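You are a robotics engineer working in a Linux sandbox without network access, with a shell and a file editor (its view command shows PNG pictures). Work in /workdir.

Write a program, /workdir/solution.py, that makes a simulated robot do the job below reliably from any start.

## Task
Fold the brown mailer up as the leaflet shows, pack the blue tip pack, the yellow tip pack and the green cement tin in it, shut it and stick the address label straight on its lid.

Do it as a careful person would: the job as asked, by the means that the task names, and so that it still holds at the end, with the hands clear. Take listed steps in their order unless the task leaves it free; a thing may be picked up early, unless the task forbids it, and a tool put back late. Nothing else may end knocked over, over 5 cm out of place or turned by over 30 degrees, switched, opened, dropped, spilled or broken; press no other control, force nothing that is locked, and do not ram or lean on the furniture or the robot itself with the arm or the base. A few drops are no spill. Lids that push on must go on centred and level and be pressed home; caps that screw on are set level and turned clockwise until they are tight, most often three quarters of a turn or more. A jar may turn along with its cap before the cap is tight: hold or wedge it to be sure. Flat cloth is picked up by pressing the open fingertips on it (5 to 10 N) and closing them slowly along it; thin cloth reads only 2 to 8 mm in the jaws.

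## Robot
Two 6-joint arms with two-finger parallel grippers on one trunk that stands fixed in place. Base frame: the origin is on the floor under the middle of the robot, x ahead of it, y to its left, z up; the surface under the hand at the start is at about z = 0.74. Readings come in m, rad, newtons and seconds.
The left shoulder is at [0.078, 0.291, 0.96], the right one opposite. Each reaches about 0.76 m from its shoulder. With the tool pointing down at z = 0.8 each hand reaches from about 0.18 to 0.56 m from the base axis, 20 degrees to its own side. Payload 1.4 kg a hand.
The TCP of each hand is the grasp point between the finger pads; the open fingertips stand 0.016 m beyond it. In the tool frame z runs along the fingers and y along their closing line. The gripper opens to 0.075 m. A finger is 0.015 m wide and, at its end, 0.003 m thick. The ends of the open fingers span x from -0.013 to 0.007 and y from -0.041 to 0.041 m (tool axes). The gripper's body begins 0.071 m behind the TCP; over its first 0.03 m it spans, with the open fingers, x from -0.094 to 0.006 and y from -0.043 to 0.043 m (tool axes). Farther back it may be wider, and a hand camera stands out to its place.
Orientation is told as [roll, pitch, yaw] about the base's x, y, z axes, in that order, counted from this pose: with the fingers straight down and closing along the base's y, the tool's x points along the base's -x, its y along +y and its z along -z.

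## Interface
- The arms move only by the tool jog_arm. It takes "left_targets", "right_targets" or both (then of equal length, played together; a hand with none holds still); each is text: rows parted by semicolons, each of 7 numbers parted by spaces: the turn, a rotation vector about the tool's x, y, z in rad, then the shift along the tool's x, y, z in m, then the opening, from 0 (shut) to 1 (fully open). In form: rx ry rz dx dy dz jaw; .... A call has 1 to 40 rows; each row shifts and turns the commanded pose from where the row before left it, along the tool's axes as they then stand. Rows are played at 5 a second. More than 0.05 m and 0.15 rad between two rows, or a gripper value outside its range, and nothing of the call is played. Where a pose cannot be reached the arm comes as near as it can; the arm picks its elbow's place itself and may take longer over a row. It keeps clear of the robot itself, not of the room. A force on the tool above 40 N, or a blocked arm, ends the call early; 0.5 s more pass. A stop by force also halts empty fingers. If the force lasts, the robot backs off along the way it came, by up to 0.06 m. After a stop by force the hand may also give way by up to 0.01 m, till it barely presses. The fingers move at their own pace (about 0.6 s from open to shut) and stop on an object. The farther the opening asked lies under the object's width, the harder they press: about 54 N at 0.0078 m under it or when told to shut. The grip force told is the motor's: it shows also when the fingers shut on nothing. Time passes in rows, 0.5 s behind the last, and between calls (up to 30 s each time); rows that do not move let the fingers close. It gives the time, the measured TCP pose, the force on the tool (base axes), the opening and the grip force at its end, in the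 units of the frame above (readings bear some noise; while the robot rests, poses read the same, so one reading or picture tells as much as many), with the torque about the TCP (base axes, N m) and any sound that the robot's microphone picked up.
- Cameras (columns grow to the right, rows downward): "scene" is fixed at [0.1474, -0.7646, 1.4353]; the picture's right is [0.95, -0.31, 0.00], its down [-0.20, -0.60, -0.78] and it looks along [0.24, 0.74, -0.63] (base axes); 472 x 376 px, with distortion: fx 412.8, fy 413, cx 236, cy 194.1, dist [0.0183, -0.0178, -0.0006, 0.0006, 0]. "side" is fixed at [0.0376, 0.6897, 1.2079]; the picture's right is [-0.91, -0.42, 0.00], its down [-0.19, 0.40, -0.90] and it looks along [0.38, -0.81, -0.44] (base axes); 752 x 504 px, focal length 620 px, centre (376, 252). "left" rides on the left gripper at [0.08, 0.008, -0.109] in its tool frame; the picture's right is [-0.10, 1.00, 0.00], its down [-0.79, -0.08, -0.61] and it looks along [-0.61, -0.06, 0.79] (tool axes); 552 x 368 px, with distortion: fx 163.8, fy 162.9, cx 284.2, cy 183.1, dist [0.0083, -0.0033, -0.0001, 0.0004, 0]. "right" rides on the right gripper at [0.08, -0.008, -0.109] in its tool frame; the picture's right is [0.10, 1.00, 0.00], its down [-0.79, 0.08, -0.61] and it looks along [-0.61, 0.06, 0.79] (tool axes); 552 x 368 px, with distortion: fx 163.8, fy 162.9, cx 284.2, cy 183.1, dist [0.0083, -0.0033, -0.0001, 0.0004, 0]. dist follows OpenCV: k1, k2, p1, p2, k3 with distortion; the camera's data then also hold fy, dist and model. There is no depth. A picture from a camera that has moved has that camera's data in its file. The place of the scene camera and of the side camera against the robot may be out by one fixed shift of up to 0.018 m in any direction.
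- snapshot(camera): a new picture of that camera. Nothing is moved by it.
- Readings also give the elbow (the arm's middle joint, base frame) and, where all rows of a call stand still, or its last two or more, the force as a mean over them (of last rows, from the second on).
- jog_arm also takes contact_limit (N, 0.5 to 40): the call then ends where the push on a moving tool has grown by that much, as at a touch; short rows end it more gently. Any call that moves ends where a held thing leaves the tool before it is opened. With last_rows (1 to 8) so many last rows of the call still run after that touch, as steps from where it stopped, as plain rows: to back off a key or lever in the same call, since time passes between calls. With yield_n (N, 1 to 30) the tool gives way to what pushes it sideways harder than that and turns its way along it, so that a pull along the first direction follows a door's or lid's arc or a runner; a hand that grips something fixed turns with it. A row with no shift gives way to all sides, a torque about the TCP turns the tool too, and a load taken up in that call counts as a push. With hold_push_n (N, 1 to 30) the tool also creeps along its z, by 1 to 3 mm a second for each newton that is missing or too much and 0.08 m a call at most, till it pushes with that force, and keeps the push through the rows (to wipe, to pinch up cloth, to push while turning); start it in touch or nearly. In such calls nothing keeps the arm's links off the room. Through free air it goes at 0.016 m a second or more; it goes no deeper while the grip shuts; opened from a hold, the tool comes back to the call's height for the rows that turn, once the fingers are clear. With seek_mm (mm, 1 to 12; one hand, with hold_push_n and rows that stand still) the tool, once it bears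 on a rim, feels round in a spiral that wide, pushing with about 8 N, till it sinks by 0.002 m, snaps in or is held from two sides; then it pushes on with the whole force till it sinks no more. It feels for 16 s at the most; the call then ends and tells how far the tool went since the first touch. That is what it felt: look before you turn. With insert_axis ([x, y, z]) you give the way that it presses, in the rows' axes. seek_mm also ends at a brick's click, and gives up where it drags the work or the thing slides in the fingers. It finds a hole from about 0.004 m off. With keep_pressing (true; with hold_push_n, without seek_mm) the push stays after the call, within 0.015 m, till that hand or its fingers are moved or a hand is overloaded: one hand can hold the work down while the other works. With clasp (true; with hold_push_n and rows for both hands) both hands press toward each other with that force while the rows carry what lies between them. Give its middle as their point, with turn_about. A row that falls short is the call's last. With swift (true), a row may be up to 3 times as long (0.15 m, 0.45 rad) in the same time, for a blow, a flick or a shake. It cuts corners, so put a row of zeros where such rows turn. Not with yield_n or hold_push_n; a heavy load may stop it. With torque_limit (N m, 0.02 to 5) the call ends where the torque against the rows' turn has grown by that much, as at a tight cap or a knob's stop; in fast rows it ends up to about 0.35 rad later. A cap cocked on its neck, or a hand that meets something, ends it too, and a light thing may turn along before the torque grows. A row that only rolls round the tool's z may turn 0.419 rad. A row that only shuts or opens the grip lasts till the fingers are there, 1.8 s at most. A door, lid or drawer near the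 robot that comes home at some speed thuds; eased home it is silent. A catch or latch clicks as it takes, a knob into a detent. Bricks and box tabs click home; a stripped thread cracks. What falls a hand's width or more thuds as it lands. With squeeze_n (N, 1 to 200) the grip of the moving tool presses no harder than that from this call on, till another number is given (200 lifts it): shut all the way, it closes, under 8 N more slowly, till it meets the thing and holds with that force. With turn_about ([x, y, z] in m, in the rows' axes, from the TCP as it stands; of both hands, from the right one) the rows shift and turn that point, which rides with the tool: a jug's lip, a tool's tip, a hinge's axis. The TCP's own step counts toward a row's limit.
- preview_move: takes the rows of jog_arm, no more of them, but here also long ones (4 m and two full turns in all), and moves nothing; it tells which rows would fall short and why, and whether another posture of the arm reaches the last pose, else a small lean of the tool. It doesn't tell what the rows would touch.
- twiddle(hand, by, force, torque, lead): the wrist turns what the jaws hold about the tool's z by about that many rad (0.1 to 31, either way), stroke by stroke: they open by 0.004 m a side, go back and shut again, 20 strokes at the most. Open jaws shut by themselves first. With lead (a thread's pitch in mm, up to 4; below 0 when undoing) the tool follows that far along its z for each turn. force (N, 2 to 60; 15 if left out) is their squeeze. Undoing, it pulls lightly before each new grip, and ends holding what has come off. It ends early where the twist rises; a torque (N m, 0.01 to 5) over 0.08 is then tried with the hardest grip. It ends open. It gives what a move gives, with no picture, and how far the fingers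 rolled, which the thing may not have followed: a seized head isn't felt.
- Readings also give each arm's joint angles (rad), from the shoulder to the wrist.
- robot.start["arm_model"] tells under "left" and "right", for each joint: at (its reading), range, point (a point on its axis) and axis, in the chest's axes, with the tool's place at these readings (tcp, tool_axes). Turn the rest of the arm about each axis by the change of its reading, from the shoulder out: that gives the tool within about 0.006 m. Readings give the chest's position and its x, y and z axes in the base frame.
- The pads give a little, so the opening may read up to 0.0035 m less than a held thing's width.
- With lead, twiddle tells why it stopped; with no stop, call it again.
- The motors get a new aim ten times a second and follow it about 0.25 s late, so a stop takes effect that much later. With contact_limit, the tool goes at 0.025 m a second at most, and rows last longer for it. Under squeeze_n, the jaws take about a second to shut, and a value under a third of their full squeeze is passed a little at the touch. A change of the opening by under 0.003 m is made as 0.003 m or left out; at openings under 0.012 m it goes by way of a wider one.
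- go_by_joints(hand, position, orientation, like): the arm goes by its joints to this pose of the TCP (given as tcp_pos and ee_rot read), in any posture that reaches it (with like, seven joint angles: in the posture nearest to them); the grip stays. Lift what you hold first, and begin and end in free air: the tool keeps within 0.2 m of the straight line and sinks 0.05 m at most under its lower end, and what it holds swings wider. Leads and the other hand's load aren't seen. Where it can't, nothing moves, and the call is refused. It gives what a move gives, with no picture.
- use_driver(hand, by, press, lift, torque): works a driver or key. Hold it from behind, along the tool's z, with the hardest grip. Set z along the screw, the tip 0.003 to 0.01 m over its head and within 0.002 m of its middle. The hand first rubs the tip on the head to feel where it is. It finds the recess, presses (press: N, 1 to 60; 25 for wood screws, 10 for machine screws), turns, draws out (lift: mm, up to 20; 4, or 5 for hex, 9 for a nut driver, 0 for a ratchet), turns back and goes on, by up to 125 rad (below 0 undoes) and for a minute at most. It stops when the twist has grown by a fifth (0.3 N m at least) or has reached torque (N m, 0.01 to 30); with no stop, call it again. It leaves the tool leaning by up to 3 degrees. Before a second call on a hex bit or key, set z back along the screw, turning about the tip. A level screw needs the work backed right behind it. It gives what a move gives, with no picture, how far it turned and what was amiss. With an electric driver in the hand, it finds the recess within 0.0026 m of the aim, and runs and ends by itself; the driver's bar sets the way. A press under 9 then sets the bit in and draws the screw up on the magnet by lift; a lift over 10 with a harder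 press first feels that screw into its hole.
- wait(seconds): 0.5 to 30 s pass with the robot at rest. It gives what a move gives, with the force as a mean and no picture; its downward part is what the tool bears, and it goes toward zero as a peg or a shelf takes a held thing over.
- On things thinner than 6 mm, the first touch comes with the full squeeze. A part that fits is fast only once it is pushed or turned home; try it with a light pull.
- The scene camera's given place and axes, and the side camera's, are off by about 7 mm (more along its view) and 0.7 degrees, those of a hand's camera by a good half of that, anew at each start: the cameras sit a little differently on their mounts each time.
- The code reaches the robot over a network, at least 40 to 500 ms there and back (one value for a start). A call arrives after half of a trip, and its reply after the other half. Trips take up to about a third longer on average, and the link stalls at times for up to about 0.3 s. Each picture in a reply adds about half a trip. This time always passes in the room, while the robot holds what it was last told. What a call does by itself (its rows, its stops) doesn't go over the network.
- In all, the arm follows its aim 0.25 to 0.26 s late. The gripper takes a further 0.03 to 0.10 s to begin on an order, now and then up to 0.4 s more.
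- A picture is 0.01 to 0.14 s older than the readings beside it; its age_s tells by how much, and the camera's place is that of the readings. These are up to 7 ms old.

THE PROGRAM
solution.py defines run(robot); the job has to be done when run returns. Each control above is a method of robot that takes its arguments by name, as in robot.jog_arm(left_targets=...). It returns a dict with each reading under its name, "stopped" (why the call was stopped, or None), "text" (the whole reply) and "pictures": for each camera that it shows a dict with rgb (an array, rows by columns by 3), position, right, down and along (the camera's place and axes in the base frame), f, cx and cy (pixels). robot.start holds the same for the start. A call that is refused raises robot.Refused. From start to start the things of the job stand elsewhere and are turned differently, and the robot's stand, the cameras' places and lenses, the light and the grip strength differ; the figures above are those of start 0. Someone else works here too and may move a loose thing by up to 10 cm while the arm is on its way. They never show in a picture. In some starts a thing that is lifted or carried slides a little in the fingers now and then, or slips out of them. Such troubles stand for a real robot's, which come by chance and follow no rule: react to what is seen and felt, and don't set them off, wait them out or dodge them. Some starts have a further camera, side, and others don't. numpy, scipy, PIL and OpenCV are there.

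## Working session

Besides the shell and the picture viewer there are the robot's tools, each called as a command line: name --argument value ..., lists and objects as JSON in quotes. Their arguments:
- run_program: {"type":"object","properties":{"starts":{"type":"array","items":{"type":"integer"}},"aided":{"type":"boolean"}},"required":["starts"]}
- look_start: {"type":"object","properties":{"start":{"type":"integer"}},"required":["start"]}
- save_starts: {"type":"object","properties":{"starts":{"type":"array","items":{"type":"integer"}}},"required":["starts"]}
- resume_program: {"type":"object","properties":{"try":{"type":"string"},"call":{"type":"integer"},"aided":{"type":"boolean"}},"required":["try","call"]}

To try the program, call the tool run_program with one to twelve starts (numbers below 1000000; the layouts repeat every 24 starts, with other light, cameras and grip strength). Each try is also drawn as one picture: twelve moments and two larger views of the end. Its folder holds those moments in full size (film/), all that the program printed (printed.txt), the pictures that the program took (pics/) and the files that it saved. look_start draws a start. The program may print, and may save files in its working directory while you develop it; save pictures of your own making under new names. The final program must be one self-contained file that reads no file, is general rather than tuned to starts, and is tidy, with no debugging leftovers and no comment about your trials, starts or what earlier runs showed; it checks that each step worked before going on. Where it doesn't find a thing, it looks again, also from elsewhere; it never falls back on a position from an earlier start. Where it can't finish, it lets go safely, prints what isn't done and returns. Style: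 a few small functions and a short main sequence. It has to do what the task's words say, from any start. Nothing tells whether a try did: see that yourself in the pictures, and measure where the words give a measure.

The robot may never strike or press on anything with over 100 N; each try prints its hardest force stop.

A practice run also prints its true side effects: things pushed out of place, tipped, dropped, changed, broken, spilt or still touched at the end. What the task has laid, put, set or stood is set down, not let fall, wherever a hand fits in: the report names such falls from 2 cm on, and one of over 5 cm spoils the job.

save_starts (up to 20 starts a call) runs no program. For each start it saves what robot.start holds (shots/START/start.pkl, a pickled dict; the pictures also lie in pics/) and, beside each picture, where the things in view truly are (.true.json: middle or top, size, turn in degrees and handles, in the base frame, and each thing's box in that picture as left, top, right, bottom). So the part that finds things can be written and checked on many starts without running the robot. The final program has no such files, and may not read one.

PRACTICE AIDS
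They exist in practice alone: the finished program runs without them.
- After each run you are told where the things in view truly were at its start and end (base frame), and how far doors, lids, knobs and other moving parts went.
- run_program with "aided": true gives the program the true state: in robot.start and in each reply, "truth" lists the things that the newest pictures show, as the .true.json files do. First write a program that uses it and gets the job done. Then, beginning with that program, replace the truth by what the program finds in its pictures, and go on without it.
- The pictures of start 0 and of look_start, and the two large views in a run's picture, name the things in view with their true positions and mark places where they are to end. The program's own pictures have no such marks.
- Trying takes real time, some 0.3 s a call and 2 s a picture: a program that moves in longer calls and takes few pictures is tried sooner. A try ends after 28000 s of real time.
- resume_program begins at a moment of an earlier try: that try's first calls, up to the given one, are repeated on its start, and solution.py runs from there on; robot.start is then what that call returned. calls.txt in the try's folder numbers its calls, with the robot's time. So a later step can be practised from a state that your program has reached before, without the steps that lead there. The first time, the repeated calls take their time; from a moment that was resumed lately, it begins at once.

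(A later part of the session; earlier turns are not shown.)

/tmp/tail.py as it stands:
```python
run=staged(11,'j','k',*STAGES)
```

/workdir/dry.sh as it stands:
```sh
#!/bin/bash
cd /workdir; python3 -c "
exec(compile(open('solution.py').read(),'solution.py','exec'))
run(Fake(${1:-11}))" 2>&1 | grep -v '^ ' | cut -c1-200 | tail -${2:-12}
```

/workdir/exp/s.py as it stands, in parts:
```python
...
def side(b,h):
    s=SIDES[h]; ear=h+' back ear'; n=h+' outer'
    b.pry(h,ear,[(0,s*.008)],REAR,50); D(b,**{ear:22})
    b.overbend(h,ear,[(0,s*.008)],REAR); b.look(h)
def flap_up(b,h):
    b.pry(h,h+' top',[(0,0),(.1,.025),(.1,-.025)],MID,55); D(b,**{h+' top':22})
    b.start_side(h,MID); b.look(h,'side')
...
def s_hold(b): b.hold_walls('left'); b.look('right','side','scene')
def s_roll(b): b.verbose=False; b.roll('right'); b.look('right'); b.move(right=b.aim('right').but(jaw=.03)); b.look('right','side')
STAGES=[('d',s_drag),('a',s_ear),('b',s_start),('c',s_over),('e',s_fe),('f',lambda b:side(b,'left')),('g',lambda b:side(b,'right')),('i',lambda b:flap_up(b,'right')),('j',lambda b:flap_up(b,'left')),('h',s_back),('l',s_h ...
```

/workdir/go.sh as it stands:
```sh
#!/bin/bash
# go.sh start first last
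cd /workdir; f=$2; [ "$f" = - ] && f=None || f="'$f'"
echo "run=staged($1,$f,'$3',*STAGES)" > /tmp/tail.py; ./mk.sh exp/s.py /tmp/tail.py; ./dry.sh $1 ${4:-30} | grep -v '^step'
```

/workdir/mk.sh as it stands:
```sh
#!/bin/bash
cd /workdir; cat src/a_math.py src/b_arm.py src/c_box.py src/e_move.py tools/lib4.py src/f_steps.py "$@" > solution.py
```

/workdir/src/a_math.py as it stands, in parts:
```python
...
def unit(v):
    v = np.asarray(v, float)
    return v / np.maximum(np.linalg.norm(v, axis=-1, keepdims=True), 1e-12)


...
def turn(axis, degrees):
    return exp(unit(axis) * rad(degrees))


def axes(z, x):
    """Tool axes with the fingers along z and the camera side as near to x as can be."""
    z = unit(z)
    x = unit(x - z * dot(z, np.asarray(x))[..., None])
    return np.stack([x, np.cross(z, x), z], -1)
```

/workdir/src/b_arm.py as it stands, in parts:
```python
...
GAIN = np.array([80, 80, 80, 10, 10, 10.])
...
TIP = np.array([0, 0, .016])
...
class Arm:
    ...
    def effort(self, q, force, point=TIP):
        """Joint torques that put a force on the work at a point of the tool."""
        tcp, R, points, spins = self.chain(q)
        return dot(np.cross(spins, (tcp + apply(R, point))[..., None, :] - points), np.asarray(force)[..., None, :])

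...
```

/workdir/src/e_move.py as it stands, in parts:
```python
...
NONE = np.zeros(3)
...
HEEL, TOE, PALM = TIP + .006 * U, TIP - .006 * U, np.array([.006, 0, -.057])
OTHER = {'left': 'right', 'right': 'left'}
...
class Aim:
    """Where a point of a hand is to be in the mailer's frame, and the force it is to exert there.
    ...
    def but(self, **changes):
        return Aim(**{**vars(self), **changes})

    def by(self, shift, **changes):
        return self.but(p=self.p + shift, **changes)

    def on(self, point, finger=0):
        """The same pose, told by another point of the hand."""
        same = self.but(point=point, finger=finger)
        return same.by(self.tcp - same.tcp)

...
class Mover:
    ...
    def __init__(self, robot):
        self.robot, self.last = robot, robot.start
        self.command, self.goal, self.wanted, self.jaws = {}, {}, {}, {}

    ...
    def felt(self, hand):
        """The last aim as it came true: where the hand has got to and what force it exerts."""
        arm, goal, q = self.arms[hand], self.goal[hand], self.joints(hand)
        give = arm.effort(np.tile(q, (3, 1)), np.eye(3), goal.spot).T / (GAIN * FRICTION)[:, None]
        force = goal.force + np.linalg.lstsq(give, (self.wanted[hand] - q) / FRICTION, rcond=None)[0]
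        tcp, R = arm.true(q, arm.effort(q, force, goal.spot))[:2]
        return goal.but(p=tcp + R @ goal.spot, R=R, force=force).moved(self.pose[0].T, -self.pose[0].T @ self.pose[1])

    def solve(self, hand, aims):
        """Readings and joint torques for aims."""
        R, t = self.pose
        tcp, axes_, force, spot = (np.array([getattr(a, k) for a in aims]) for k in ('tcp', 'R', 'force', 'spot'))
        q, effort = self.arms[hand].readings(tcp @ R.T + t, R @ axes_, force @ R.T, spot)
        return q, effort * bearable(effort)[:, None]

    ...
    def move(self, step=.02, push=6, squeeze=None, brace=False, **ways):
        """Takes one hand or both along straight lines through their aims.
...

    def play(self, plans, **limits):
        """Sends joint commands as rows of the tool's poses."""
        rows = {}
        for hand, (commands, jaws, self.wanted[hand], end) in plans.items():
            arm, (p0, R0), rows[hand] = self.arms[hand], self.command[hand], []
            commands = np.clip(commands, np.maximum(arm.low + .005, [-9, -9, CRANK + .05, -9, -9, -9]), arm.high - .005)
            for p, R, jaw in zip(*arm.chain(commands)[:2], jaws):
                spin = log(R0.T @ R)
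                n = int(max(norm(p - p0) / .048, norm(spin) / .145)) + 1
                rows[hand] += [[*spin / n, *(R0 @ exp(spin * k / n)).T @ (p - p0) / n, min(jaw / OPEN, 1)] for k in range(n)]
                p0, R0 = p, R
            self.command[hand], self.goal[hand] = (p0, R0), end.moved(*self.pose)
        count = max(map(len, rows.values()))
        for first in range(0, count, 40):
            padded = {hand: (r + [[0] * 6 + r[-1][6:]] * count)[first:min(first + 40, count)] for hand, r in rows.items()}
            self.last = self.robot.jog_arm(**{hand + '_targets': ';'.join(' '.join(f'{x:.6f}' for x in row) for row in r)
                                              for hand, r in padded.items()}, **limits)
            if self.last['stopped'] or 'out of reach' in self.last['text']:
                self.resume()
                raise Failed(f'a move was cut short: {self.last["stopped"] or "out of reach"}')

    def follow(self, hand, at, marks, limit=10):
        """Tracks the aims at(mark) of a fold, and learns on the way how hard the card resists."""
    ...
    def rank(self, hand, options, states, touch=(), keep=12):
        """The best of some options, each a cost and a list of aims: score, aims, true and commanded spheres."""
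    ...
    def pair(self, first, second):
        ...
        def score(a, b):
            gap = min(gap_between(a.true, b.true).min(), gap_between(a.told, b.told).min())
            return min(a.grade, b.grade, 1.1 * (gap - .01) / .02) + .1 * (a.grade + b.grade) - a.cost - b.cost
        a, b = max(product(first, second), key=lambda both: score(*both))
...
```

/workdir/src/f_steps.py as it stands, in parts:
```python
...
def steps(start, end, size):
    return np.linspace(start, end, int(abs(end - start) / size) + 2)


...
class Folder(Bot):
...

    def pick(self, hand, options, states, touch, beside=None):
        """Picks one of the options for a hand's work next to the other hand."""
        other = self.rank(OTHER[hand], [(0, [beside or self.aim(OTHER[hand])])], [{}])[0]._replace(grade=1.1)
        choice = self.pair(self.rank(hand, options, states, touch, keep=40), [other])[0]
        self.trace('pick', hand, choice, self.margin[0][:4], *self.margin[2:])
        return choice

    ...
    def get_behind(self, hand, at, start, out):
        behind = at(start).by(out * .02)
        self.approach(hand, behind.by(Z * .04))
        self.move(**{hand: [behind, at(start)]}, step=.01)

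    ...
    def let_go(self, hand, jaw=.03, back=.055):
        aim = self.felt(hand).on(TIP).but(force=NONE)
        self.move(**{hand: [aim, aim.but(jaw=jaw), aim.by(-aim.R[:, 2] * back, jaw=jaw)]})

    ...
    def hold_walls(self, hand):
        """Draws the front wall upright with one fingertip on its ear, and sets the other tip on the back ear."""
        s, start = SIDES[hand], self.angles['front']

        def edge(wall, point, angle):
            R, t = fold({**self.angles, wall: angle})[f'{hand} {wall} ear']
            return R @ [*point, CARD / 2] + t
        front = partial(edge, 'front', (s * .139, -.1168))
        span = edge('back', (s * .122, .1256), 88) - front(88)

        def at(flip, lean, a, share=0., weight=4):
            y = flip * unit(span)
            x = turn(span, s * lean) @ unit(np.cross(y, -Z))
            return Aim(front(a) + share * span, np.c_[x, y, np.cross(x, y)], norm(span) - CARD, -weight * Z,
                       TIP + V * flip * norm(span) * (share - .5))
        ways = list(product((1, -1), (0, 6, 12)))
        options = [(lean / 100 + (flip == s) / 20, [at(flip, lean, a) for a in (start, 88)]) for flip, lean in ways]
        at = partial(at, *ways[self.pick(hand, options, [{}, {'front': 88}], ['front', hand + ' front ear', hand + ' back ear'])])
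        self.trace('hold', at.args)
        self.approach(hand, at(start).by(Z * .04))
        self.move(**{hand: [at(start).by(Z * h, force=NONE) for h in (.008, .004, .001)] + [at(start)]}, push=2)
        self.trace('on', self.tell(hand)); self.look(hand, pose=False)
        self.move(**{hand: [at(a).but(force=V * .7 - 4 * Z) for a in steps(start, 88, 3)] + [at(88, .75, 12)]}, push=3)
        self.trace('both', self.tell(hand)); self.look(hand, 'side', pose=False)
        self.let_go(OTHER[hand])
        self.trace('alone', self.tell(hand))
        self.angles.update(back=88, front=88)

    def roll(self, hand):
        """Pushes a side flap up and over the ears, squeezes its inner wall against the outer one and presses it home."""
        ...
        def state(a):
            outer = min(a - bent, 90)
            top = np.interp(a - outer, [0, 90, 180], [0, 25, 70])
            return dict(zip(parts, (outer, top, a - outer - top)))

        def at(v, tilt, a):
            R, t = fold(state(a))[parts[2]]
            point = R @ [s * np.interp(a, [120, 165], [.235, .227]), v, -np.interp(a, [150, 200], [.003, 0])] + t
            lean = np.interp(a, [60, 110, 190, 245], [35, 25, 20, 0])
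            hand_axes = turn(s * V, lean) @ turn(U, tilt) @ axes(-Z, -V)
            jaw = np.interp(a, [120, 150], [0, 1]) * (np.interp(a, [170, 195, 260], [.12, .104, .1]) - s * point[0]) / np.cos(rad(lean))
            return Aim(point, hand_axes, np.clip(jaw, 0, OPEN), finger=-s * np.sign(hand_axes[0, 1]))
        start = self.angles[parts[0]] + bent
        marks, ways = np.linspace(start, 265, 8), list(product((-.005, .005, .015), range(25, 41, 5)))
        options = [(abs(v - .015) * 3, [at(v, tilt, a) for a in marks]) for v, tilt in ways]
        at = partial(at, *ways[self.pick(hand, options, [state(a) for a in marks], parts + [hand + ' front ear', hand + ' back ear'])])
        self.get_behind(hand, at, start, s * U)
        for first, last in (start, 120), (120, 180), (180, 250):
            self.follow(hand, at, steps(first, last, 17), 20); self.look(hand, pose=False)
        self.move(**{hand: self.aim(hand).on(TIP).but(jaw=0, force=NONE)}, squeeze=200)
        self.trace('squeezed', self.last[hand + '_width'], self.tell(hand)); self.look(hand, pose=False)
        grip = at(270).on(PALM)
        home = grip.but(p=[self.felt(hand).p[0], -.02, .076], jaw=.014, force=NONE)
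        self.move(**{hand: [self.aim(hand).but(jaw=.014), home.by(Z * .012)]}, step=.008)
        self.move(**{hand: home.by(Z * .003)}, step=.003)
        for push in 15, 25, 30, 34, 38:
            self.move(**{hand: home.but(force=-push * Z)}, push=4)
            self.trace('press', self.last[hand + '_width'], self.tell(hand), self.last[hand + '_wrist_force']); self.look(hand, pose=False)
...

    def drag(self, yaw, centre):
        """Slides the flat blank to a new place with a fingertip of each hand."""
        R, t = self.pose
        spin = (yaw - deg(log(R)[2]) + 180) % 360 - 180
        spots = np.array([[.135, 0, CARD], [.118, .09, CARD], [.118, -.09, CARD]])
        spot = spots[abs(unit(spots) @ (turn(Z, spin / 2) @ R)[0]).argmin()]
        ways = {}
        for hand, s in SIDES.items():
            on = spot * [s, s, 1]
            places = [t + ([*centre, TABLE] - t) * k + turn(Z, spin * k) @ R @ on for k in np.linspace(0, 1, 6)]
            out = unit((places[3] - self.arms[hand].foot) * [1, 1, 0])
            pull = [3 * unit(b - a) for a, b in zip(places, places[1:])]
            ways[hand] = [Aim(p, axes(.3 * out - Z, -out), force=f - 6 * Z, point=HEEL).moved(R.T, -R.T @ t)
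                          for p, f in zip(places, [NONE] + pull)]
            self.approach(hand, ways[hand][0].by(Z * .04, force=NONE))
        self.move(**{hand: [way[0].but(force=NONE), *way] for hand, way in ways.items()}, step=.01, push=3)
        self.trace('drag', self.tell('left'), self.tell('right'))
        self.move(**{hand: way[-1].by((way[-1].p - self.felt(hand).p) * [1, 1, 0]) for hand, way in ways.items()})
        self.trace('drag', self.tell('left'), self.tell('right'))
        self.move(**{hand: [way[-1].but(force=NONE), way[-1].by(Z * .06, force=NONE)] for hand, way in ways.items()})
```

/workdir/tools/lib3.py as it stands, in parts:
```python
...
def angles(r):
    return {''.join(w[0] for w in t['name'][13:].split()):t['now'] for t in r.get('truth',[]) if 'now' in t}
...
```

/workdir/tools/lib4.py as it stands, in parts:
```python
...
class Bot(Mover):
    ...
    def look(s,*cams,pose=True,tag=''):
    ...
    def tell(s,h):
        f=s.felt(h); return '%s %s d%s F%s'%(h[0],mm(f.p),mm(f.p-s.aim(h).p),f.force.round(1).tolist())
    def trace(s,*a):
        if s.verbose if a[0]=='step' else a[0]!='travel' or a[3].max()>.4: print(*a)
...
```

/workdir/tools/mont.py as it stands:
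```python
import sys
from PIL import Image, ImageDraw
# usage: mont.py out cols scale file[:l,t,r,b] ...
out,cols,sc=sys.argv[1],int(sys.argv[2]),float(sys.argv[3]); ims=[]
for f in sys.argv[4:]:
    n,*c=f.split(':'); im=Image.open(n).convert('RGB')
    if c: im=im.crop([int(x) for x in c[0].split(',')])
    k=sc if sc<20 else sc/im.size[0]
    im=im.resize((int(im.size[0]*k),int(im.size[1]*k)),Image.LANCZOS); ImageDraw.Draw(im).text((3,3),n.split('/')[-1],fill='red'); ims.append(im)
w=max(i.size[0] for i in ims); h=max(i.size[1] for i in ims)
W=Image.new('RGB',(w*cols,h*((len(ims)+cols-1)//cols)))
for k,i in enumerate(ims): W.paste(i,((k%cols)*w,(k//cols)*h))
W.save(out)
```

View /workdir/v/m.png

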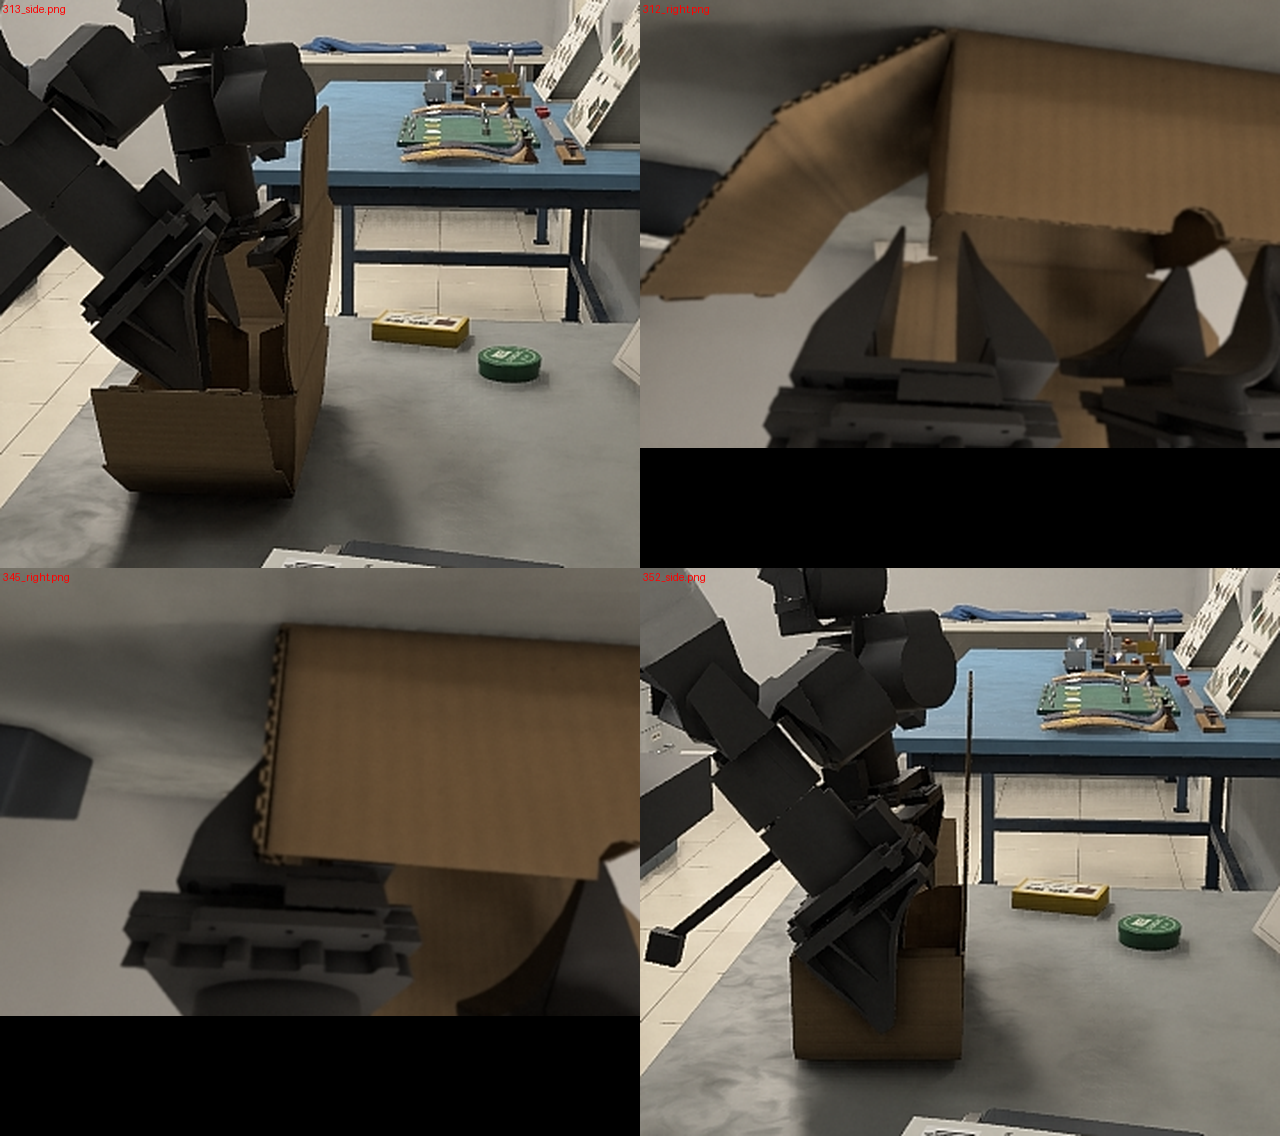

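```bash
cd /workdir && python3 - <<'E'
s=open('src/e_move.py').read()
s=s.replace('''    def play(self, plans, **limits):''','''    def shove(self, hand, force):
        """Raises a hand's push for a moment beyond what its arm may keep up."""
        aim = self.aim(hand)
        R, t = self.pose
        q, lasting = (x[0] for x in self.solve(hand, [aim]))
        peak = self.arms[hand].effort(q, R @ unit(aim.force) * force, aim.spot)
        commands = [q + effort / GAIN for effort in (peak, peak, lasting)]
        self.play({hand: (commands, [aim.jaw] * 3, q, aim)})

    def play(self, plans, **limits):''')
open('src/e_move.py','w').write(s)
s=open('exp/s.py').read()
s=s.replace("STAGES=[","""def s_press(b):
    h='right'; b.look('side')
    b.move(right=b.aim(h).by(Z*.004,jaw=.02))
    R=turn(U,29)@axes(-Z,-V)
    home=Aim([.095,-.04,.077],R,.02,point=PALM)
    b.move(right=[home.by(Z*.012),home.by(Z*.012,jaw=.012),home.by(Z*.003,jaw=.012)],step=.005); b.look(h)
    home=home.but(jaw=.012)
    for f in 20,36:
        b.move(right=home.but(force=-f*Z),push=4); print(b.tell(h),b.last['right_wrist_force'],b.last['right_width']); b.look(h)
    for f in 38,44:
        try: b.shove(h,f)
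        except Failed as e: print(e); break
        finally: print(b.tell(h),b.last['right_wrist_force']); b.look(h)
    b.move(right=[b.aim(h).but(force=NONE),b.aim(h).but(force=NONE,jaw=.035)]); b.look(h,'side')
STAGES=[""").replace("('k',s_roll)]","('k',s_roll),('p',s_press)]")
open('exp/s.py','w').write(s)
E
./go.sh 11 k p 8
```

```text
r [95, -40, 77] d[0, 0, 0] F[0.0, 0.0, -20.0] [-0.2, -0.1, 0.6] 0.075
r [95, -40, 77] d[0, 0, 0] F[0.0, 0.0, -36.0] [-0.2, -0.1, 0.6] 0.075
r [95, -40, 77] d[0, 0, 0] F[0.0, 0.0, -36.0] [-0.2, -0.1, 0.6]
r [95, -40, 77] d[0, 0, 0] F[0.0, 0.0, -36.0] [-0.2, -0.1, 0.6]
CK p 305
```

resume_program --try "runs/072_start11" --call 298 --aided true

```text
start 11: the program ran to its end; ended at 544 s after 15 calls; force stops 0; side effects: parcel left front ear is still touched; parcel left back ear is still touched; parcel right inner is still touched; picture: runs/073_start11/film.png
truly, at the start (base frame, m): brown mailer middle [0.421, -0.001, 0.741], turned -98.0 degrees; blue tip pack middle [0.369, 0.274, 0.749], turned -116.0 degrees; brown mailer inside top [0.425, -0.001, 0.743], turned -98.0 degrees; yellow tip pack middle [0.551, 0.285, 0.749], turned 166.0 degrees; green cement tin middle [0.632, 0.184, 0.748], turned 66.0 degrees; address label middle [0.54, -0.367, 0.815], turned -99.0 degrees; brown mailer right front ear middle [0.313, -0.107, 0.741], turned to -0.0 degrees (shut 90.0, open 0.0); brown mailer right outer wall middle [0.402, -0.135, 0.741], turned to -0.0 degrees (shut 90.0, open 0.0); brown mailer right wall top middle [0.396, -0.174, 0.741], turned to 0.0 degrees (shut 90.0, open 0.0); brown mailer right inner wall middle [0.391, -0.213, 0.741], turned to 0.0 degrees (shut 90.0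, open 0.0); brown mailer front wall middle [0.329, 0.012, 0.741], turned to -0.0 degrees (shut 90.0, open 0.0); brown mailer right back ear middle [0.495, -0.133, 0.741], turned to 0.0 degrees (shut 90.0, open 0.0); brown mailer back wall middle [0.513, -0.014, 0.741], turned to -0.0 degrees (shut 90.0, open 0.0); brown mailer left front ear middle [0.347, 0.131, 0.741], turned to -0.0 degrees (shut 90.0, open 0.0); brown mailer right lid wing middle [0.587, -0.139, 0.741], turned to 0.0 degrees (shut 90.0, open 0.0); brown mailer left outer wall middle [0.439, 0.133, 0.741], turned to -0.0 degrees (shut 90.0, open 0.0)
truly, at the end (base frame, m): brown mailer middle [0.424, 0.002, 0.741], turned -85.0 degrees; blue tip pack middle [0.362, 0.277, 0.749], turned -122.0 degrees; brown mailer inside top [0.428, 0.002, 0.743], turned -85.0 degrees; yellow tip pack middle [0.551, 0.285, 0.749], turned 166.0 degrees; green cement tin middle [0.632, 0.184, 0.748], turned 66.0 degrees; address label middle [0.54, -0.367, 0.815], turned -99.0 degrees; brown mailer right outer wall middle [0.432, -0.097, 0.778], turned to 89.3 degrees (shut 90.0, open 0.0); brown mailer right inner wall middle [0.431, -0.083, 0.783], turned to 108.6 degrees (shut 90.0, open 0.0); brown mailer right front ear middle [0.401, -0.096, 0.777], turned to 89.5 degrees (shut 90.0, open 0.0); brown mailer right back ear middle [0.464, -0.09, 0.777], turned to 89.5 degrees (shut 90.0, open 0.0); brown mailer right wall top middle [0.432, -0.094, 0.816], turned to 57.5 degrees (shut 90.0, open 0.0); brown mailer left back ear middle [0.448, 0.097, 0.777], turned to 93.9 degrees (shut 90.0, open 0.0); brown mailer left front ear middle [0.384, 0.096, 0.777], turned to 84.5 degrees (shut 90.0, open 0.0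); brown mailer left outer wall middle [0.413, 0.13, 0.762], turned to 33.3 degrees (shut 90.0, open 0.0); brown mailer left lid wing middle [0.475, 0.12, 0.869], turned to 0.0 degrees (shut 90.0, open 0.0); brown mailer left wall top middle [0.41, 0.163, 0.784], turned to 3.4 degrees (shut 90.0, open 0.0)
truly, parts that move: brown mailer right front ear turns from 90 (shut) to 0 (open) degrees: -0 at the start, -0 to 90.1 on the way, 89.5 at the end; brown mailer right outer wall turns from 90 (shut) to 0 (open) degrees: -0 at the start, -0 to 90.5 on the way, 89.3 at the end; brown mailer right wall top turns from 90 (shut) to 0 (open) degrees: 0 at the start, 0 to 69.8 on the way, 57.5 at the end; brown mailer right inner wall turns from 90 (shut) to 0 (open) degrees: 0 at the start, 0 to 135.4 on the way, 108.6 at the end; brown mailer front wall turns from 90 (shut) to 0 (open) degrees: -0 at the start, -0 to 72.1 on the way, 66.4 at the end; brown mailer right back ear turns from 90 (shut) to 0 (open) degrees: 0 at the start, 0 to 91.5 on the way, 89.5 at the end; brown mailer back wall turns from 90 (shut) to 0 (open) degrees: -0 at the start, -0 to 88.3 on the way, 88.3 at the end; brown mailer left front ear turns from 90 (shut) to 0 (open) degrees: -0 at the start, -0 to 85.2 on the way, 84.5 at the end
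  ([0.425, 0.001, 0.743], -85.0, 1)
 ri=118 rt=58.7 ([0.424, 0.002, 0.741], -85.0, 0)
r [95, -42, 72] d[0, -2, -5] F[1.0, -0.8, -16.9] [2.2, 0.8, 16.9] 0.012
 ri=109.9 rt=69.1 
r [97, -45, 67] d[2, -5, -10] F[0.9, -0.4, -31.2] [1.0, 0.1, 26.7] 0.0122
  
r [97, -45, 68] d[2, -5, -9] F[0.9, -0.4, -31.5] [-0.1, 0.0, 26.6]
  
r [97, -45, 67] d[2, -5, -10] F[1.0, -0.2, -31.4] [1.1, 0.2, 28.8]
  
 rt=57.5 
CK p 313
```

```bash
cd /workdir
python3 - <<'E'
s=open('exp/s.py').read()
s=s.replace("STAGES=[","""def s_press2(b):
    h='right'
    home=Aim([.095,-.04,.077],turn(U,29)@axes(-Z,-V),.012,point=PALM)
    b.move(right=[home.by(Z*.002),home.but(force=-20*Z)],push=5)
    for sq,f in (6,20),(6,32),(12,32),(24,32),(6,32):
        b.move(right=[home.but(force=-f*Z,jaw=0)]*3,squeeze=sq); print(sq,b.tell(h),b.last['right_width'],b.last['right_finger_force']); b.look(h)
        print([b.angles['right '+p] for p in('outer','top','inner')])
    b.move(right=[b.aim(h).but(force=NONE),b.aim(h).but(force=NONE,jaw=.035)]); b.look(h,'side')
STAGES=[""").replace("('p',s_press)]","('p',s_press),('q',s_press2)]")
open('exp/s.py','w').write(s)
E
./go.sh 11 p q 1
```

```text
CK q 320
```

resume_program --try "runs/073_start11" --call 313 --aided true

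```text
start 11: the program ran to its end; ended at 556 s after 14 calls; force stops 0; side effects: parcel left front ear is still touched; parcel left back ear is still touched; picture: runs/074_start11/film.png
truly, at the start (base frame, m): brown mailer middle [0.421, -0.001, 0.741], turned -98.0 degrees; blue tip pack middle [0.369, 0.274, 0.749], turned -116.0 degrees; brown mailer inside top [0.425, -0.001, 0.743], turned -98.0 degrees; yellow tip pack middle [0.551, 0.285, 0.749], turned 166.0 degrees; green cement tin middle [0.632, 0.184, 0.748], turned 66.0 degrees; address label middle [0.54, -0.367, 0.815], turned -99.0 degrees; brown mailer right front ear middle [0.313, -0.107, 0.741], turned to -0.0 degrees (shut 90.0, open 0.0); brown mailer right outer wall middle [0.402, -0.135, 0.741], turned to -0.0 degrees (shut 90.0, open 0.0); brown mailer right wall top middle [0.396, -0.174, 0.741], turned to 0.0 degrees (shut 90.0, open 0.0); brown mailer right inner wall middle [0.391, -0.213, 0.741], turned to 0.0 degrees (shut 90.0, open 0.0); brown mailer front wall middle [0.329, 0.012, 0.741], turned to -0.0 degrees (shut 90.0, open 0.0); brown mailer right back ear middle [0.495, -0.133, 0.741], turned to 0.0 degrees (shut 90.0, open 0.0); brown mailer back wall middle [0.513, -0.014, 0.741], turned to -0.0 degrees (shut 90.0, open 0.0); brown mailer left front ear middle [0.347, 0.131, 0.741], turned to -0.0 degrees (shut 90.0, open 0.0); brown mailer right lid wing middle [0.587, -0.139, 0.741], turned to 0.0 degrees (shut 90.0, open 0.0); brown mailer left outer wall middle [0.439, 0.133, 0.741], turned to -0.0 degrees (shut 90.0, open 0.0)
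truly, at the end (base frame, m): brown mailer middle [0.424, 0.002, 0.741], turned -85.0 degrees; blue tip pack middle [0.362, 0.277, 0.749], turned -122.0 degrees; brown mailer inside top [0.428, 0.002, 0.743], turned -85.0 degrees; yellow tip pack middle [0.551, 0.285, 0.749], turned 166.0 degrees; green cement tin middle [0.632, 0.184, 0.748], turned 66.0 degrees; address label middle [0.54, -0.367, 0.815], turned -99.0 degrees; brown mailer right outer wall middle [0.432, -0.097, 0.778], turned to 89.7 degrees (shut 90.0, open 0.0); brown mailer right inner wall middle [0.432, -0.089, 0.78], turned to 98.1 degrees (shut 90.0, open 0.0); brown mailer right front ear middle [0.401, -0.096, 0.777], turned to 89.5 degrees (shut 90.0, open 0.0); brown mailer right wall top middle [0.432, -0.093, 0.815], turned to 81.3 degrees (shut 90.0, open 0.0); brown mailer left back ear middle [0.448, 0.097, 0.777], turned to 93.4 degrees (shut 90.0, open 0.0); brown mailer left front ear middle [0.384, 0.096, 0.777], turned to 84.3 degrees (shut 90.0, open 0.0); brown mailer left outer wall middle [0.413, 0.13, 0.762], turned to 33.2 degrees (shut 90.0, open 0.0); brown mailer left lid wing middle [0.474, 0.12, 0.869], turned to 0.0 degrees (shut 90.0, open 0.0); brown mailer left wall top middle [0.41, 0.163, 0.784], turned to 3.4 degrees (shut 90.0, open 0.0); brown mailer left inner wall middle [0.408, 0.186, 0.815], turned to 19.4 degrees (shut 90.0, open 0.0)
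truly, parts that move: brown mailer right front ear turns from 90 (shut) to 0 (open) degrees: -0 at the start, -0 to 89.8 on the way, 89.5 at the end; brown mailer right outer wall turns from 90 (shut) to 0 (open) degrees: -0 at the start, -0 to 90.2 on the way, 89.7 at the end; brown mailer right wall top turns from 90 (shut) to 0 (open) degrees: 0 at the start, 0 to 82.1 on the way, 81.3 at the end; brown mailer right inner wall turns from 90 (shut) to 0 (open) degrees: 0 at the start, 0 to 118 on the way, 98.1 at the end; brown mailer front wall turns from 90 (shut) to 0 (open) degrees: -0 at the start, -0 to -0 on the way, -0 at the end; brown mailer right back ear turns from 90 (shut) to 0 (open) degrees: 0 at the start, 0 to 89.7 on the way, 89.5 at the end; brown mailer back wall turns from 90 (shut) to 0 (open) degrees: -0 at the start, -0 to -0 on the way, -0 at the end; brown mailer left front ear turns from 90 (shut) to 0 (open) degrees: -0 at the start, -0 to 84.9 on the way, 84.3 at the end
6 r [95, -42, 72] d[0, -2, -5] F[0.7, -0.6, -17.1] 0.0091 7.3
 ri=105 rt=75.2 ([0.424, 0.002, 0.741], -85.0, 0)
[90.1, 75.2, 105.0]
NOTE 317 heard: click, click
6 r [97, -46, 67] d[2, -6, -10] F[1.0, -0.8, -26.8] 0.0091 7.8
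 ri=99.3 rt=81 
[89.9, 81.0, 99.3]
12 r [97, -47, 66] d[2, -7, -11] F[1.0, -0.8, -26.5] 0.0091 8.4
  
[89.9, 81.4, 98.9]
24 r [97, -47, 66] d[2, -7, -11] F[1.0, -0.8, -26.5] 0.0089 20.3
  
[90.0, 81.6, 98.8]
6 r [97, -46, 67] d[2, -6, -10] F[1.0, -0.8, -26.9] 0.0091 6.6
  
[89.9, 82.1, 98.2]
  
CK q 327
```

```bash
cd /workdir
python3 - <<'E'
s=open('src/f_steps.py').read()
a=s.index('        start = self.angles[parts[0]] + bent'); b=s.index('    def drag(self')
new='''
        def home(v, tilt):
            palm = at(v, tilt, 270).on(PALM)
            return palm.but(p=[s * .095, v - .027, .077], jaw=.012)
        start = self.angles[parts[0]] + bent
        marks, ways = np.linspace(start, 265, 8), list(product((-.014, -.007), (26, 29, 32)))
        options = [(tilt / 100, [at(v, tilt, a) for a in marks] + [home(v, tilt)]) for v, tilt in ways]
        way = ways[self.pick(hand, options, [state(a) for a in (*marks, 265)], parts + [hand + ' front ear', hand + ' back ear'])]
        at, home = partial(at, *way), home(*way)
        self.get_behind(hand, at, start, s * U)
        for first, last in (start, 180), (180, 250):
            self.follow(hand, at, steps(first, last, 17), 20); self.look(hand, pose=False)
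        self.move(**{hand: self.aim(hand).on(TIP).but(jaw=0, force=NONE)}, squeeze=20)
        self.trace('squeezed', self.last[hand + '_width'], self.tell(hand)); self.look(hand, pose=False)
        home = home.but(p=[self.felt(hand).p[0], *home.p[1:]])
        self.clicks = 0
        self.move(**{hand: [self.aim(hand).but(jaw=.012), home.by(Z * .008), home.by(Z * .003), home.but(force=-20 * Z)]}, step=.005, push=5)
        self.trace('press', self.last[hand + '_width'], self.tell(hand)); self.look(hand, pose=False)
        self.move(**{hand: [home.but(force=-20 * Z, jaw=0)] * 4 + [home.but(force=-34 * Z, jaw=0)] * 2}, push=4, squeeze=6)
        self.trace('press', self.last[hand + '_width'], self.tell(hand), self.clicks); self.look(hand, pose=False)
        self.move(**{hand: home.but(force=-15 * Z, jaw=0)})
        self.angles.update(state(270))

'''
open('src/f_steps.py','w').write(s[:a]+new+s[b:])
s=open('src/e_move.py').read()
s=s.replace("""            if self.last['stopped'] or 'out of reach'""","""            self.clicks += self.last['text'].count('click')
            if self.last['stopped'] or 'out of reach'""").replace("        self.robot, self.last = robot, robot.start\n","        self.robot, self.last, self.clicks = robot, robot.start, 0\n")
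open('src/e_move.py','w').write(s)
s=open('exp/s.py').read()
a=s.index('def s_roll'); 
s=s[:a]+'''def s_roll(b): b.roll('right')
def s_roll2(b):
    b.let_go('left',.044); b.look('left','scene','side'); b.roll('left'); b.let_go('right',.03,.08); b.look('right','scene','side')
STAGES=[('d',s_drag),('a',s_ear),('b',s_start),('c',s_over),('e',s_fe),('f',lambda b:side(b,'left')),('g',lambda b:side(b,'right')),('i',lambda b:flap_up(b,'right')),('j',lambda b:flap_up(b,'left')),('h',s_back),('l',s_hold),('k',s_roll),('m',s_roll2)]
'''
open('exp/s.py','w').write(s)
E
./go.sh 11 l m 14
```

```text
pick right 5 [0.613 0.041 0.075 0.003] 0.018 0.021
squeezed 0.075 r [87, -7, 32] d[0, 0, 0] F[0.0, 0.0, 0.0]
press 0.075 r [87, -34, 77] d[0, 0, 0] F[0.0, 0.0, -20.0]
press 0.075 r [87, -34, 77] d[0, 0, 0] F[0.0, 0.0, -34.0] 0
CK k 280
pick left 5 [0.589 0.041 0.075 0.003] 0.041 0.053
squeezed 0.075 l [-87, -7, 32] d[0, 0, 0] F[0.0, 0.0, 0.0]
press 0.075 l [-87, -34, 77] d[0, 0, 0] F[0.0, 0.0, -20.0]
press 0.075 l [-87, -34, 77] d[0, 0, 0] F[0.0, 0.0, -34.0] 0
CK m 300
```

resume_program --try "runs/072_start11" --call 261 --aided true

```text
start 11: the program ran to its end; ended at 518 s after 20 calls; force stops 0; side effects: parcel left front ear is still touched; parcel left back ear is still touched; parcel right side is still touched; parcel right inner is still touched; picture: runs/075_start11/film.png
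truly, at the start (base frame, m): brown mailer middle [0.421, -0.001, 0.741], turned -98.0 degrees; blue tip pack middle [0.369, 0.274, 0.749], turned -116.0 degrees; brown mailer inside top [0.425, -0.001, 0.743], turned -98.0 degrees; yellow tip pack middle [0.551, 0.285, 0.749], turned 166.0 degrees; green cement tin middle [0.632, 0.184, 0.748], turned 66.0 degrees; address label middle [0.54, -0.367, 0.815], turned -99.0 degrees; brown mailer right front ear middle [0.313, -0.107, 0.741], turned to -0.0 degrees (shut 90.0, open 0.0); brown mailer right outer wall middle [0.402, -0.135, 0.741], turned to -0.0 degrees (shut 90.0, open 0.0); brown mailer right wall top middle [0.396, -0.174, 0.741], turned to 0.0 degrees (shut 90.0, open 0.0); brown mailer right inner wall middle [0.391, -0.213, 0.741], turned to 0.0 degrees (shut 90.0, open 0.0); brown mailer front wall middle [0.329, 0.012, 0.741], turned to -0.0 degrees (shut 90.0, open 0.0); brown mailer right back ear middle [0.495, -0.133, 0.741], turned to 0.0 degrees (shut 90.0, open 0.0); brown mailer back wall middle [0.513, -0.014, 0.741], turned to -0.0 degrees (shut 90.0, open 0.0); brown mailer left front ear middle [0.347, 0.131, 0.741], turned to -0.0 degrees (shut 90.0, open 0.0); brown mailer right lid wing middle [0.587, -0.139, 0.741], turned to 0.0 degrees (shut 90.0, open 0.0); brown mailer left outer wall middle [0.439, 0.133, 0.741], turned to -0.0 degrees (shut 90.0, open 0.0)
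truly, at the end (base frame, m): brown mailer middle [0.416, 0.0, 0.741], turned -90.0 degrees; blue tip pack middle [0.362, 0.277, 0.749], turned -122.0 degrees; brown mailer inside top [0.42, 0.0, 0.743], turned -90.0 degrees; yellow tip pack middle [0.551, 0.285, 0.749], turned 166.0 degrees; green cement tin middle [0.632, 0.184, 0.748], turned 66.0 degrees; address label middle [0.54, -0.367, 0.815], turned -99.0 degrees; brown mailer right inner wall middle [0.416, -0.088, 0.784], turned to 128.1 degrees (shut 90.0, open 0.0); brown mailer right outer wall middle [0.416, -0.098, 0.778], turned to 90.4 degrees (shut 90.0, open 0.0); brown mailer right front ear middle [0.385, -0.095, 0.777], turned to 90.2 degrees (shut 90.0, open 0.0); brown mailer right wall top middle [0.416, -0.095, 0.817], turned to 43.4 degrees (shut 90.0, open 0.0); brown mailer right back ear middle [0.448, -0.095, 0.777], turned to 90.1 degrees (shut 90.0, open 0.0); brown mailer left back ear middle [0.448, 0.095, 0.777], turned to 88.8 degrees (shut 90.0, open 0.0); brown mailer left front ear middle [0.384, 0.097, 0.777], turned to 84.4 degrees (shut 90.0, open 0.0); brown mailer left outer wall middle [0.416, 0.128, 0.764], turned to 36.9 degrees (shut 90.0, open 0.0); brown mailer left lid wing middle [0.476, 0.114, 0.869], turned to 0.0 degrees (shut 90.0, open 0.0); brown mailer left wall top middle [0.415, 0.159, 0.788], turned to 3.4 degrees (shut 90.0, open 0.0)
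truly, parts that move: brown mailer right front ear turns from 90 (shut) to 0 (open) degrees: -0 at the start, -0 to 90.2 on the way, 90.2 at the end; brown mailer right outer wall turns from 90 (shut) to 0 (open) degrees: -0 at the start, -0 to 90.4 on the way, 90.4 at the end; brown mailer right wall top turns from 90 (shut) to 0 (open) degrees: 0 at the start, 0 to 43.4 on the way, 43.4 at the end; brown mailer right inner wall turns from 90 (shut) to 0 (open) degrees: 0 at the start, 0 to 135.1 on the way, 128.1 at the end; brown mailer front wall turns from 90 (shut) to 0 (open) degrees: -0 at the start, -0 to 72.1 on the way, 66.4 at the end; brown mailer right back ear turns from 90 (shut) to 0 (open) degrees: 0 at the start, 0 to 91.5 on the way, 90.1 at the end; brown mailer back wall turns from 90 (shut) to 0 (open) degrees: -0 at the start, -0 to 88.3 on the way, 88.3 at the end; brown mailer left front ear turns from 90 (shut) to 0 (open) degrees: -0 at the start, -0 to 85.2 on the way, 84.4 at the end
pick right 5 [0.613 0.041 0.075 0.003] 0.018 0.021
 follow 180 r [52, -8, 77] d[5, -1, -7] F[-0.1, -0.2, -2.3]
 rfe=89.2 ri=83.1 ro=86.1 rt=21.2 ([0.415, 0.0, 0.741], -90.0, 0)
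 follow 250 r [75, -4, 34] d[1, 3, 2] F[1.3, 0.1, -1.4]
 ri=135.1 ro=90.3 rt=22.8 
squeezed 0.0205 r [90, -5, 34] d[3, 2, 2] F[-0.4, 0.2, -0.6]
 ri=132.4 rt=31.9 
NOTE 281 right hand out of reach, approached as far as the arm can: row 3 (row 3: the arm would meet the other arm; short by 0.004 m and 0.0 rad)
FAILED a move was cut short: out of reach
```

```bash
cd /workdir && python3 - <<'E'
s=open('src/f_steps.py').read()
s=s.replace("but(jaw=0, force=NONE)}, squeeze=20)","but(jaw=0, force=NONE)}, squeeze=200)")
s=s.replace('''    def pick(self, hand, options, states, touch, beside=None):
        """Picks one of the options for a hand's work next to the other hand."""
        other = self.rank(OTHER[hand], [(0, [beside or self.aim(OTHER[hand])])], [{}])[0]._replace(grade=1.1)''','''    def pick(self, hand, options, states, touch, later=None):
        """Picks one of the options for a hand's work next to the other hand, which may go to a later aim meanwhile."""
        beside = [self.aim(OTHER[hand])] + [later or self.aim(OTHER[hand])] * (len(options[0][1]) - 1)
        other = self.rank(OTHER[hand], [(0, beside)], [{}])[0]._replace(grade=1.1)''')
s=s.replace('''        options = [(lean / 100 + (flip == s) / 20, [at(flip, lean, a) for a in (start, 88)]) for flip, lean in ways]
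        at = partial(at, *ways[self.pick(hand, options, [{}, {'front': 88}], ['front', hand + ' front ear', hand + ' back ear'])])''','''        options = [(lean / 100, [at(flip, lean, a) for a in (start, 88)]) for flip, lean in ways]
        roller = Aim([-s * .09, -.034, .077], turn(U, 30) @ axes(-Z, -V), force=-34 * Z, point=PALM)
        at = partial(at, *ways[self.pick(hand, options, [{}, {'front': 88}], ['front', hand + ' front ear', hand + ' back ear'], roller)])''')
s=s.replace("ways = list(product((1, -1), (0, 6, 12)))","ways = list(product((1, -1), (0, 6, 12, 18)))")
open('src/f_steps.py','w').write(s)
s=open('src/e_move.py').read()
s=s.replace("1.1 * (gap - .01) / .02)","1.1 * (gap - .015) / .025)")
open('src/e_move.py','w').write(s)
E
./go.sh 11 h m 20
```

```text
pick left 4 [0.143 0.089 0.164 0.002] 0.029 0.04
hold (-1, 0)
on l [-101, -41, 74] d[0, 0, 0] F[0.0, 0.0, -4.0]
both l [-97, 20, 70] d[0, 0, 0] F[0.0, 0.0, -12.0]
alone l [-97, 20, 70] d[0, 0, 0] F[0.0, 0.0, -12.0]
CK l 255
pick right 5 [0.616 0.041 0.075 0.003] 0.026 0.041
squeezed 0.075 r [87, -7, 32] d[0, 0, 0] F[0.0, 0.0, 0.0]
press 0.075 r [87, -34, 77] d[0, 0, 0] F[0.0, 0.0, -20.0]
press 0.075 r [87, -34, 77] d[0, 0, 0] F[0.0, 0.0, -34.0] 0
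CK k 273
pick left 5 [0.591 0.041 0.075 0.003] 0.041 0.053
squeezed 0.075 l [-87, -7, 32] d[0, 0, 0] F[0.0, 0.0, 0.0]
press 0.075 l [-87, -34, 77] d[0, 0, 0] F[0.0, 0.0, -20.0]
press 0.075 l [-87, -34, 77] d[0, 0, 0] F[0.0, 0.0, -34.0] 0
CK m 293
```

resume_program --try "runs/072_start11" --call 251 --aided true

```text
start 11: the program ran to its end; ended at 542 s after 51 calls; force stops 0; side effects: parcel right side is still touched; parcel right inner is still touched; parcel left roll is still touched; parcel left inner is still touched; parcel right roll is still touched; picture: runs/076_start11/film.png
truly, at the start (base frame, m): brown mailer middle [0.421, -0.001, 0.741], turned -98.0 degrees; blue tip pack middle [0.369, 0.274, 0.749], turned -116.0 degrees; brown mailer inside top [0.425, -0.001, 0.743], turned -98.0 degrees; yellow tip pack middle [0.551, 0.285, 0.749], turned 166.0 degrees; green cement tin middle [0.632, 0.184, 0.748], turned 66.0 degrees; address label middle [0.54, -0.367, 0.815], turned -99.0 degrees; brown mailer right front ear middle [0.313, -0.107, 0.741], turned to -0.0 degrees (shut 90.0, open 0.0); brown mailer right outer wall middle [0.402, -0.135, 0.741], turned to -0.0 degrees (shut 90.0, open 0.0); brown mailer right wall top middle [0.396, -0.174, 0.741], turned to 0.0 degrees (shut 90.0, open 0.0); brown mailer right inner wall middle [0.391, -0.213, 0.741], turned to 0.0 degrees (shut 90.0, open 0.0); brown mailer front wall middle [0.329, 0.012, 0.741], turned to -0.0 degrees (shut 90.0, open 0.0); brown mailer right back ear middle [0.495, -0.133, 0.741], turned to 0.0 degrees (shut 90.0, open 0.0); brown mailer back wall middle [0.513, -0.014, 0.741], turned to -0.0 degrees (shut 90.0, open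 0.0); brown mailer left front ear middle [0.347, 0.131, 0.741], turned to -0.0 degrees (shut 90.0, open 0.0); brown mailer right lid wing middle [0.587, -0.139, 0.741], turned to 0.0 degrees (shut 90.0, open 0.0); brown mailer left outer wall middle [0.439, 0.133, 0.741], turned to -0.0 degrees (shut 90.0, open 0.0)
truly, at the end (base frame, m): brown mailer middle [0.426, -0.005, 0.741], turned -93.0 degrees; blue tip pack middle [0.362, 0.277, 0.749], turned -122.0 degrees; brown mailer inside top [0.43, -0.005, 0.743], turned -93.0 degrees; yellow tip pack middle [0.551, 0.285, 0.749], turned 166.0 degrees; green cement tin middle [0.632, 0.184, 0.748], turned 66.0 degrees; address label middle [0.54, -0.367, 0.815], turned -99.0 degrees; brown mailer left inner wall middle [0.43, 0.075, 0.853], turned to 23.6 degrees (shut 90.0, open 0.0); brown mailer right outer wall middle [0.421, -0.104, 0.778], turned to 89.7 degrees (shut 90.0, open 0.0); brown mailer right inner wall middle [0.422, -0.097, 0.78], turned to 101.1 degrees (shut 90.0, open 0.0); brown mailer right front ear middle [0.389, -0.098, 0.777], turned to 89.5 degrees (shut 90.0, open 0.0); brown mailer left wall top middle [0.431, 0.092, 0.818], turned to 5.0 degrees (shut 90.0, open 0.0); brown mailer right back ear middle [0.457, -0.102, 0.78], turned to 89.8 degrees (shut 90.0, open 0.0); brown mailer right wall top middle [0.421, -0.1, 0.815], turned to 79.2 degrees (shut 90.0, open 0.0); brown mailer left outer wall middle [0.431, 0.093, 0.778], turned to 90.3 degrees (shut 90.0, open 0.0); brown mailer left front ear middle [0.399, 0.091, 0.777], turned to 90.1 degrees (shut 90.0, open 0.0); brown mailer left back ear middle [0.467, 0.087, 0.78], turned to 91.6 degrees (shut 90.0, open 0.0)
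truly, parts that move: brown mailer right front ear turns from 90 (shut) to 0 (open) degrees: -0 at the start, -0 to 90 on the way, 89.5 at the end; brown mailer right outer wall turns from 90 (shut) to 0 (open) degrees: -0 at the start, -0 to 90.4 on the way, 89.7 at the end; brown mailer right wall top turns from 90 (shut) to 0 (open) degrees: 0 at the start, 0 to 79.2 on the way, 79.2 at the end; brown mailer right inner wall turns from 90 (shut) to 0 (open) degrees: 0 at the start, 0 to 136.7 on the way, 101.1 at the end; brown mailer front wall turns from 90 (shut) to 0 (open) degrees: -0 at the start, -0 to 88.6 on the way, 88.4 at the end; brown mailer right back ear turns from 90 (shut) to 0 (open) degrees: 0 at the start, 0 to 91.5 on the way, 89.8 at the end; brown mailer back wall turns from 90 (shut) to 0 (open) degrees: -0 at the start, -0 to 88.3 on the way, 82.7 at the end; brown mailer left front ear turns from 90 (shut) to 0 (open) degrees: -0 at the start, -0 to 90.7 on the way, 90.1 at the end
pick left 4 [0.143 0.089 0.164 0.002] 0.029 0.04
hold (-1, 0)
on l [-100, -37, 74] d[1, 4, 0] F[0.0, -0.7, -2.9]
  ([0.415, 0.0, 0.741], -90.0, 0)
both l [-94, 23, 70] d[2, 3, 0] F[-0.1, -0.6, -11.2]
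 lfe=83.5 lo=37.6 ro=35.4 
alone l [-95, 23, 70] d[1, 3, 0] F[0.0, -0.5, -11.4]
  
CK l 261
pick right 5 [0.611 0.041 0.075 0.003] 0.025 0.041
 follow 180 r [47, -7, 83] d[1, 0, 0] F[-0.6, 0.9, -3.4]
 rfe=89.5 ri=71.9 ro=89.6 rt=21 
 follow 250 r [74, -7, 35] d[0, 0, 3] F[0.9, 0.7, -2.7]
 ri=136.6 rt=19.3 
squeezed 0.0082 r [95, -6, 35] d[8, 1, 3] F[-1.2, 0.8, -1.8]
 ri=123.5 rt=56 ([0.415, 0.0, 0.742], -90.0, 0)
press 0.012 r [95, -37, 74] d[0, -3, -3] F[1.1, 0.2, -18.2]
 ri=119.1 rt=58 ([0.418, 0.001, 0.741], -89.0, 0)
press 0.0091 r [98, -41, 66] d[3, -7, -11] F[0.8, -0.4, -28.8] 0
 lo=36 ri=103.8 rt=76.4 
CK k 285
 f=88.6 lbe=91.6 ri=102.1 rt=78.2 ([0.418, 0.001, 0.742], -89.0, 0)
pick left 5 [0.569 0.041 0.074 0.003] 0.05 0.062
 follow 180 l [-35, 7, 113] d[12, 14, 29] F[5.0, 3.0, -8.0]
 lfe=89.4 li=24.5 lo=88.6 ([0.422, -0.002, 0.741], -91.0, 0)
 follow 250 l [-39, 17, 98] d[11, 24, 39] F[8.2, 8.1, -21.8]
FAILED the card is jammed
```

```bash
cd /workdir && ls runs/076_start11/pics | grep png | tr '\n' ' '; f=$(ls runs/076_start11/pics/*_left.png | tail -1); s=$(ls runs/076_start11/pics/*_side.png | tail -1); ls runs/076_start11/film; python3 tools/mont.py v/m.png 2 640 $f:100,20,500,300 $s:200,80,560,400
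```

```text
305_side.png 308_left.png 310_left.png 311_side.png 313_right.png 314_side.png 315_scene.png 326_right.png 332_right.png 334_right.png 336_right.png 339_right.png 342_left.png 343_scene.png 344_side.png 355_left.png 00_450s.png
01_450s.png
02_475s.png
03_475s.png
04_494s.png
05_494s.png
06_521s.png
07_521s.png
08_524s.png
09_524s.png
10_542s.png
11_542s.png
```

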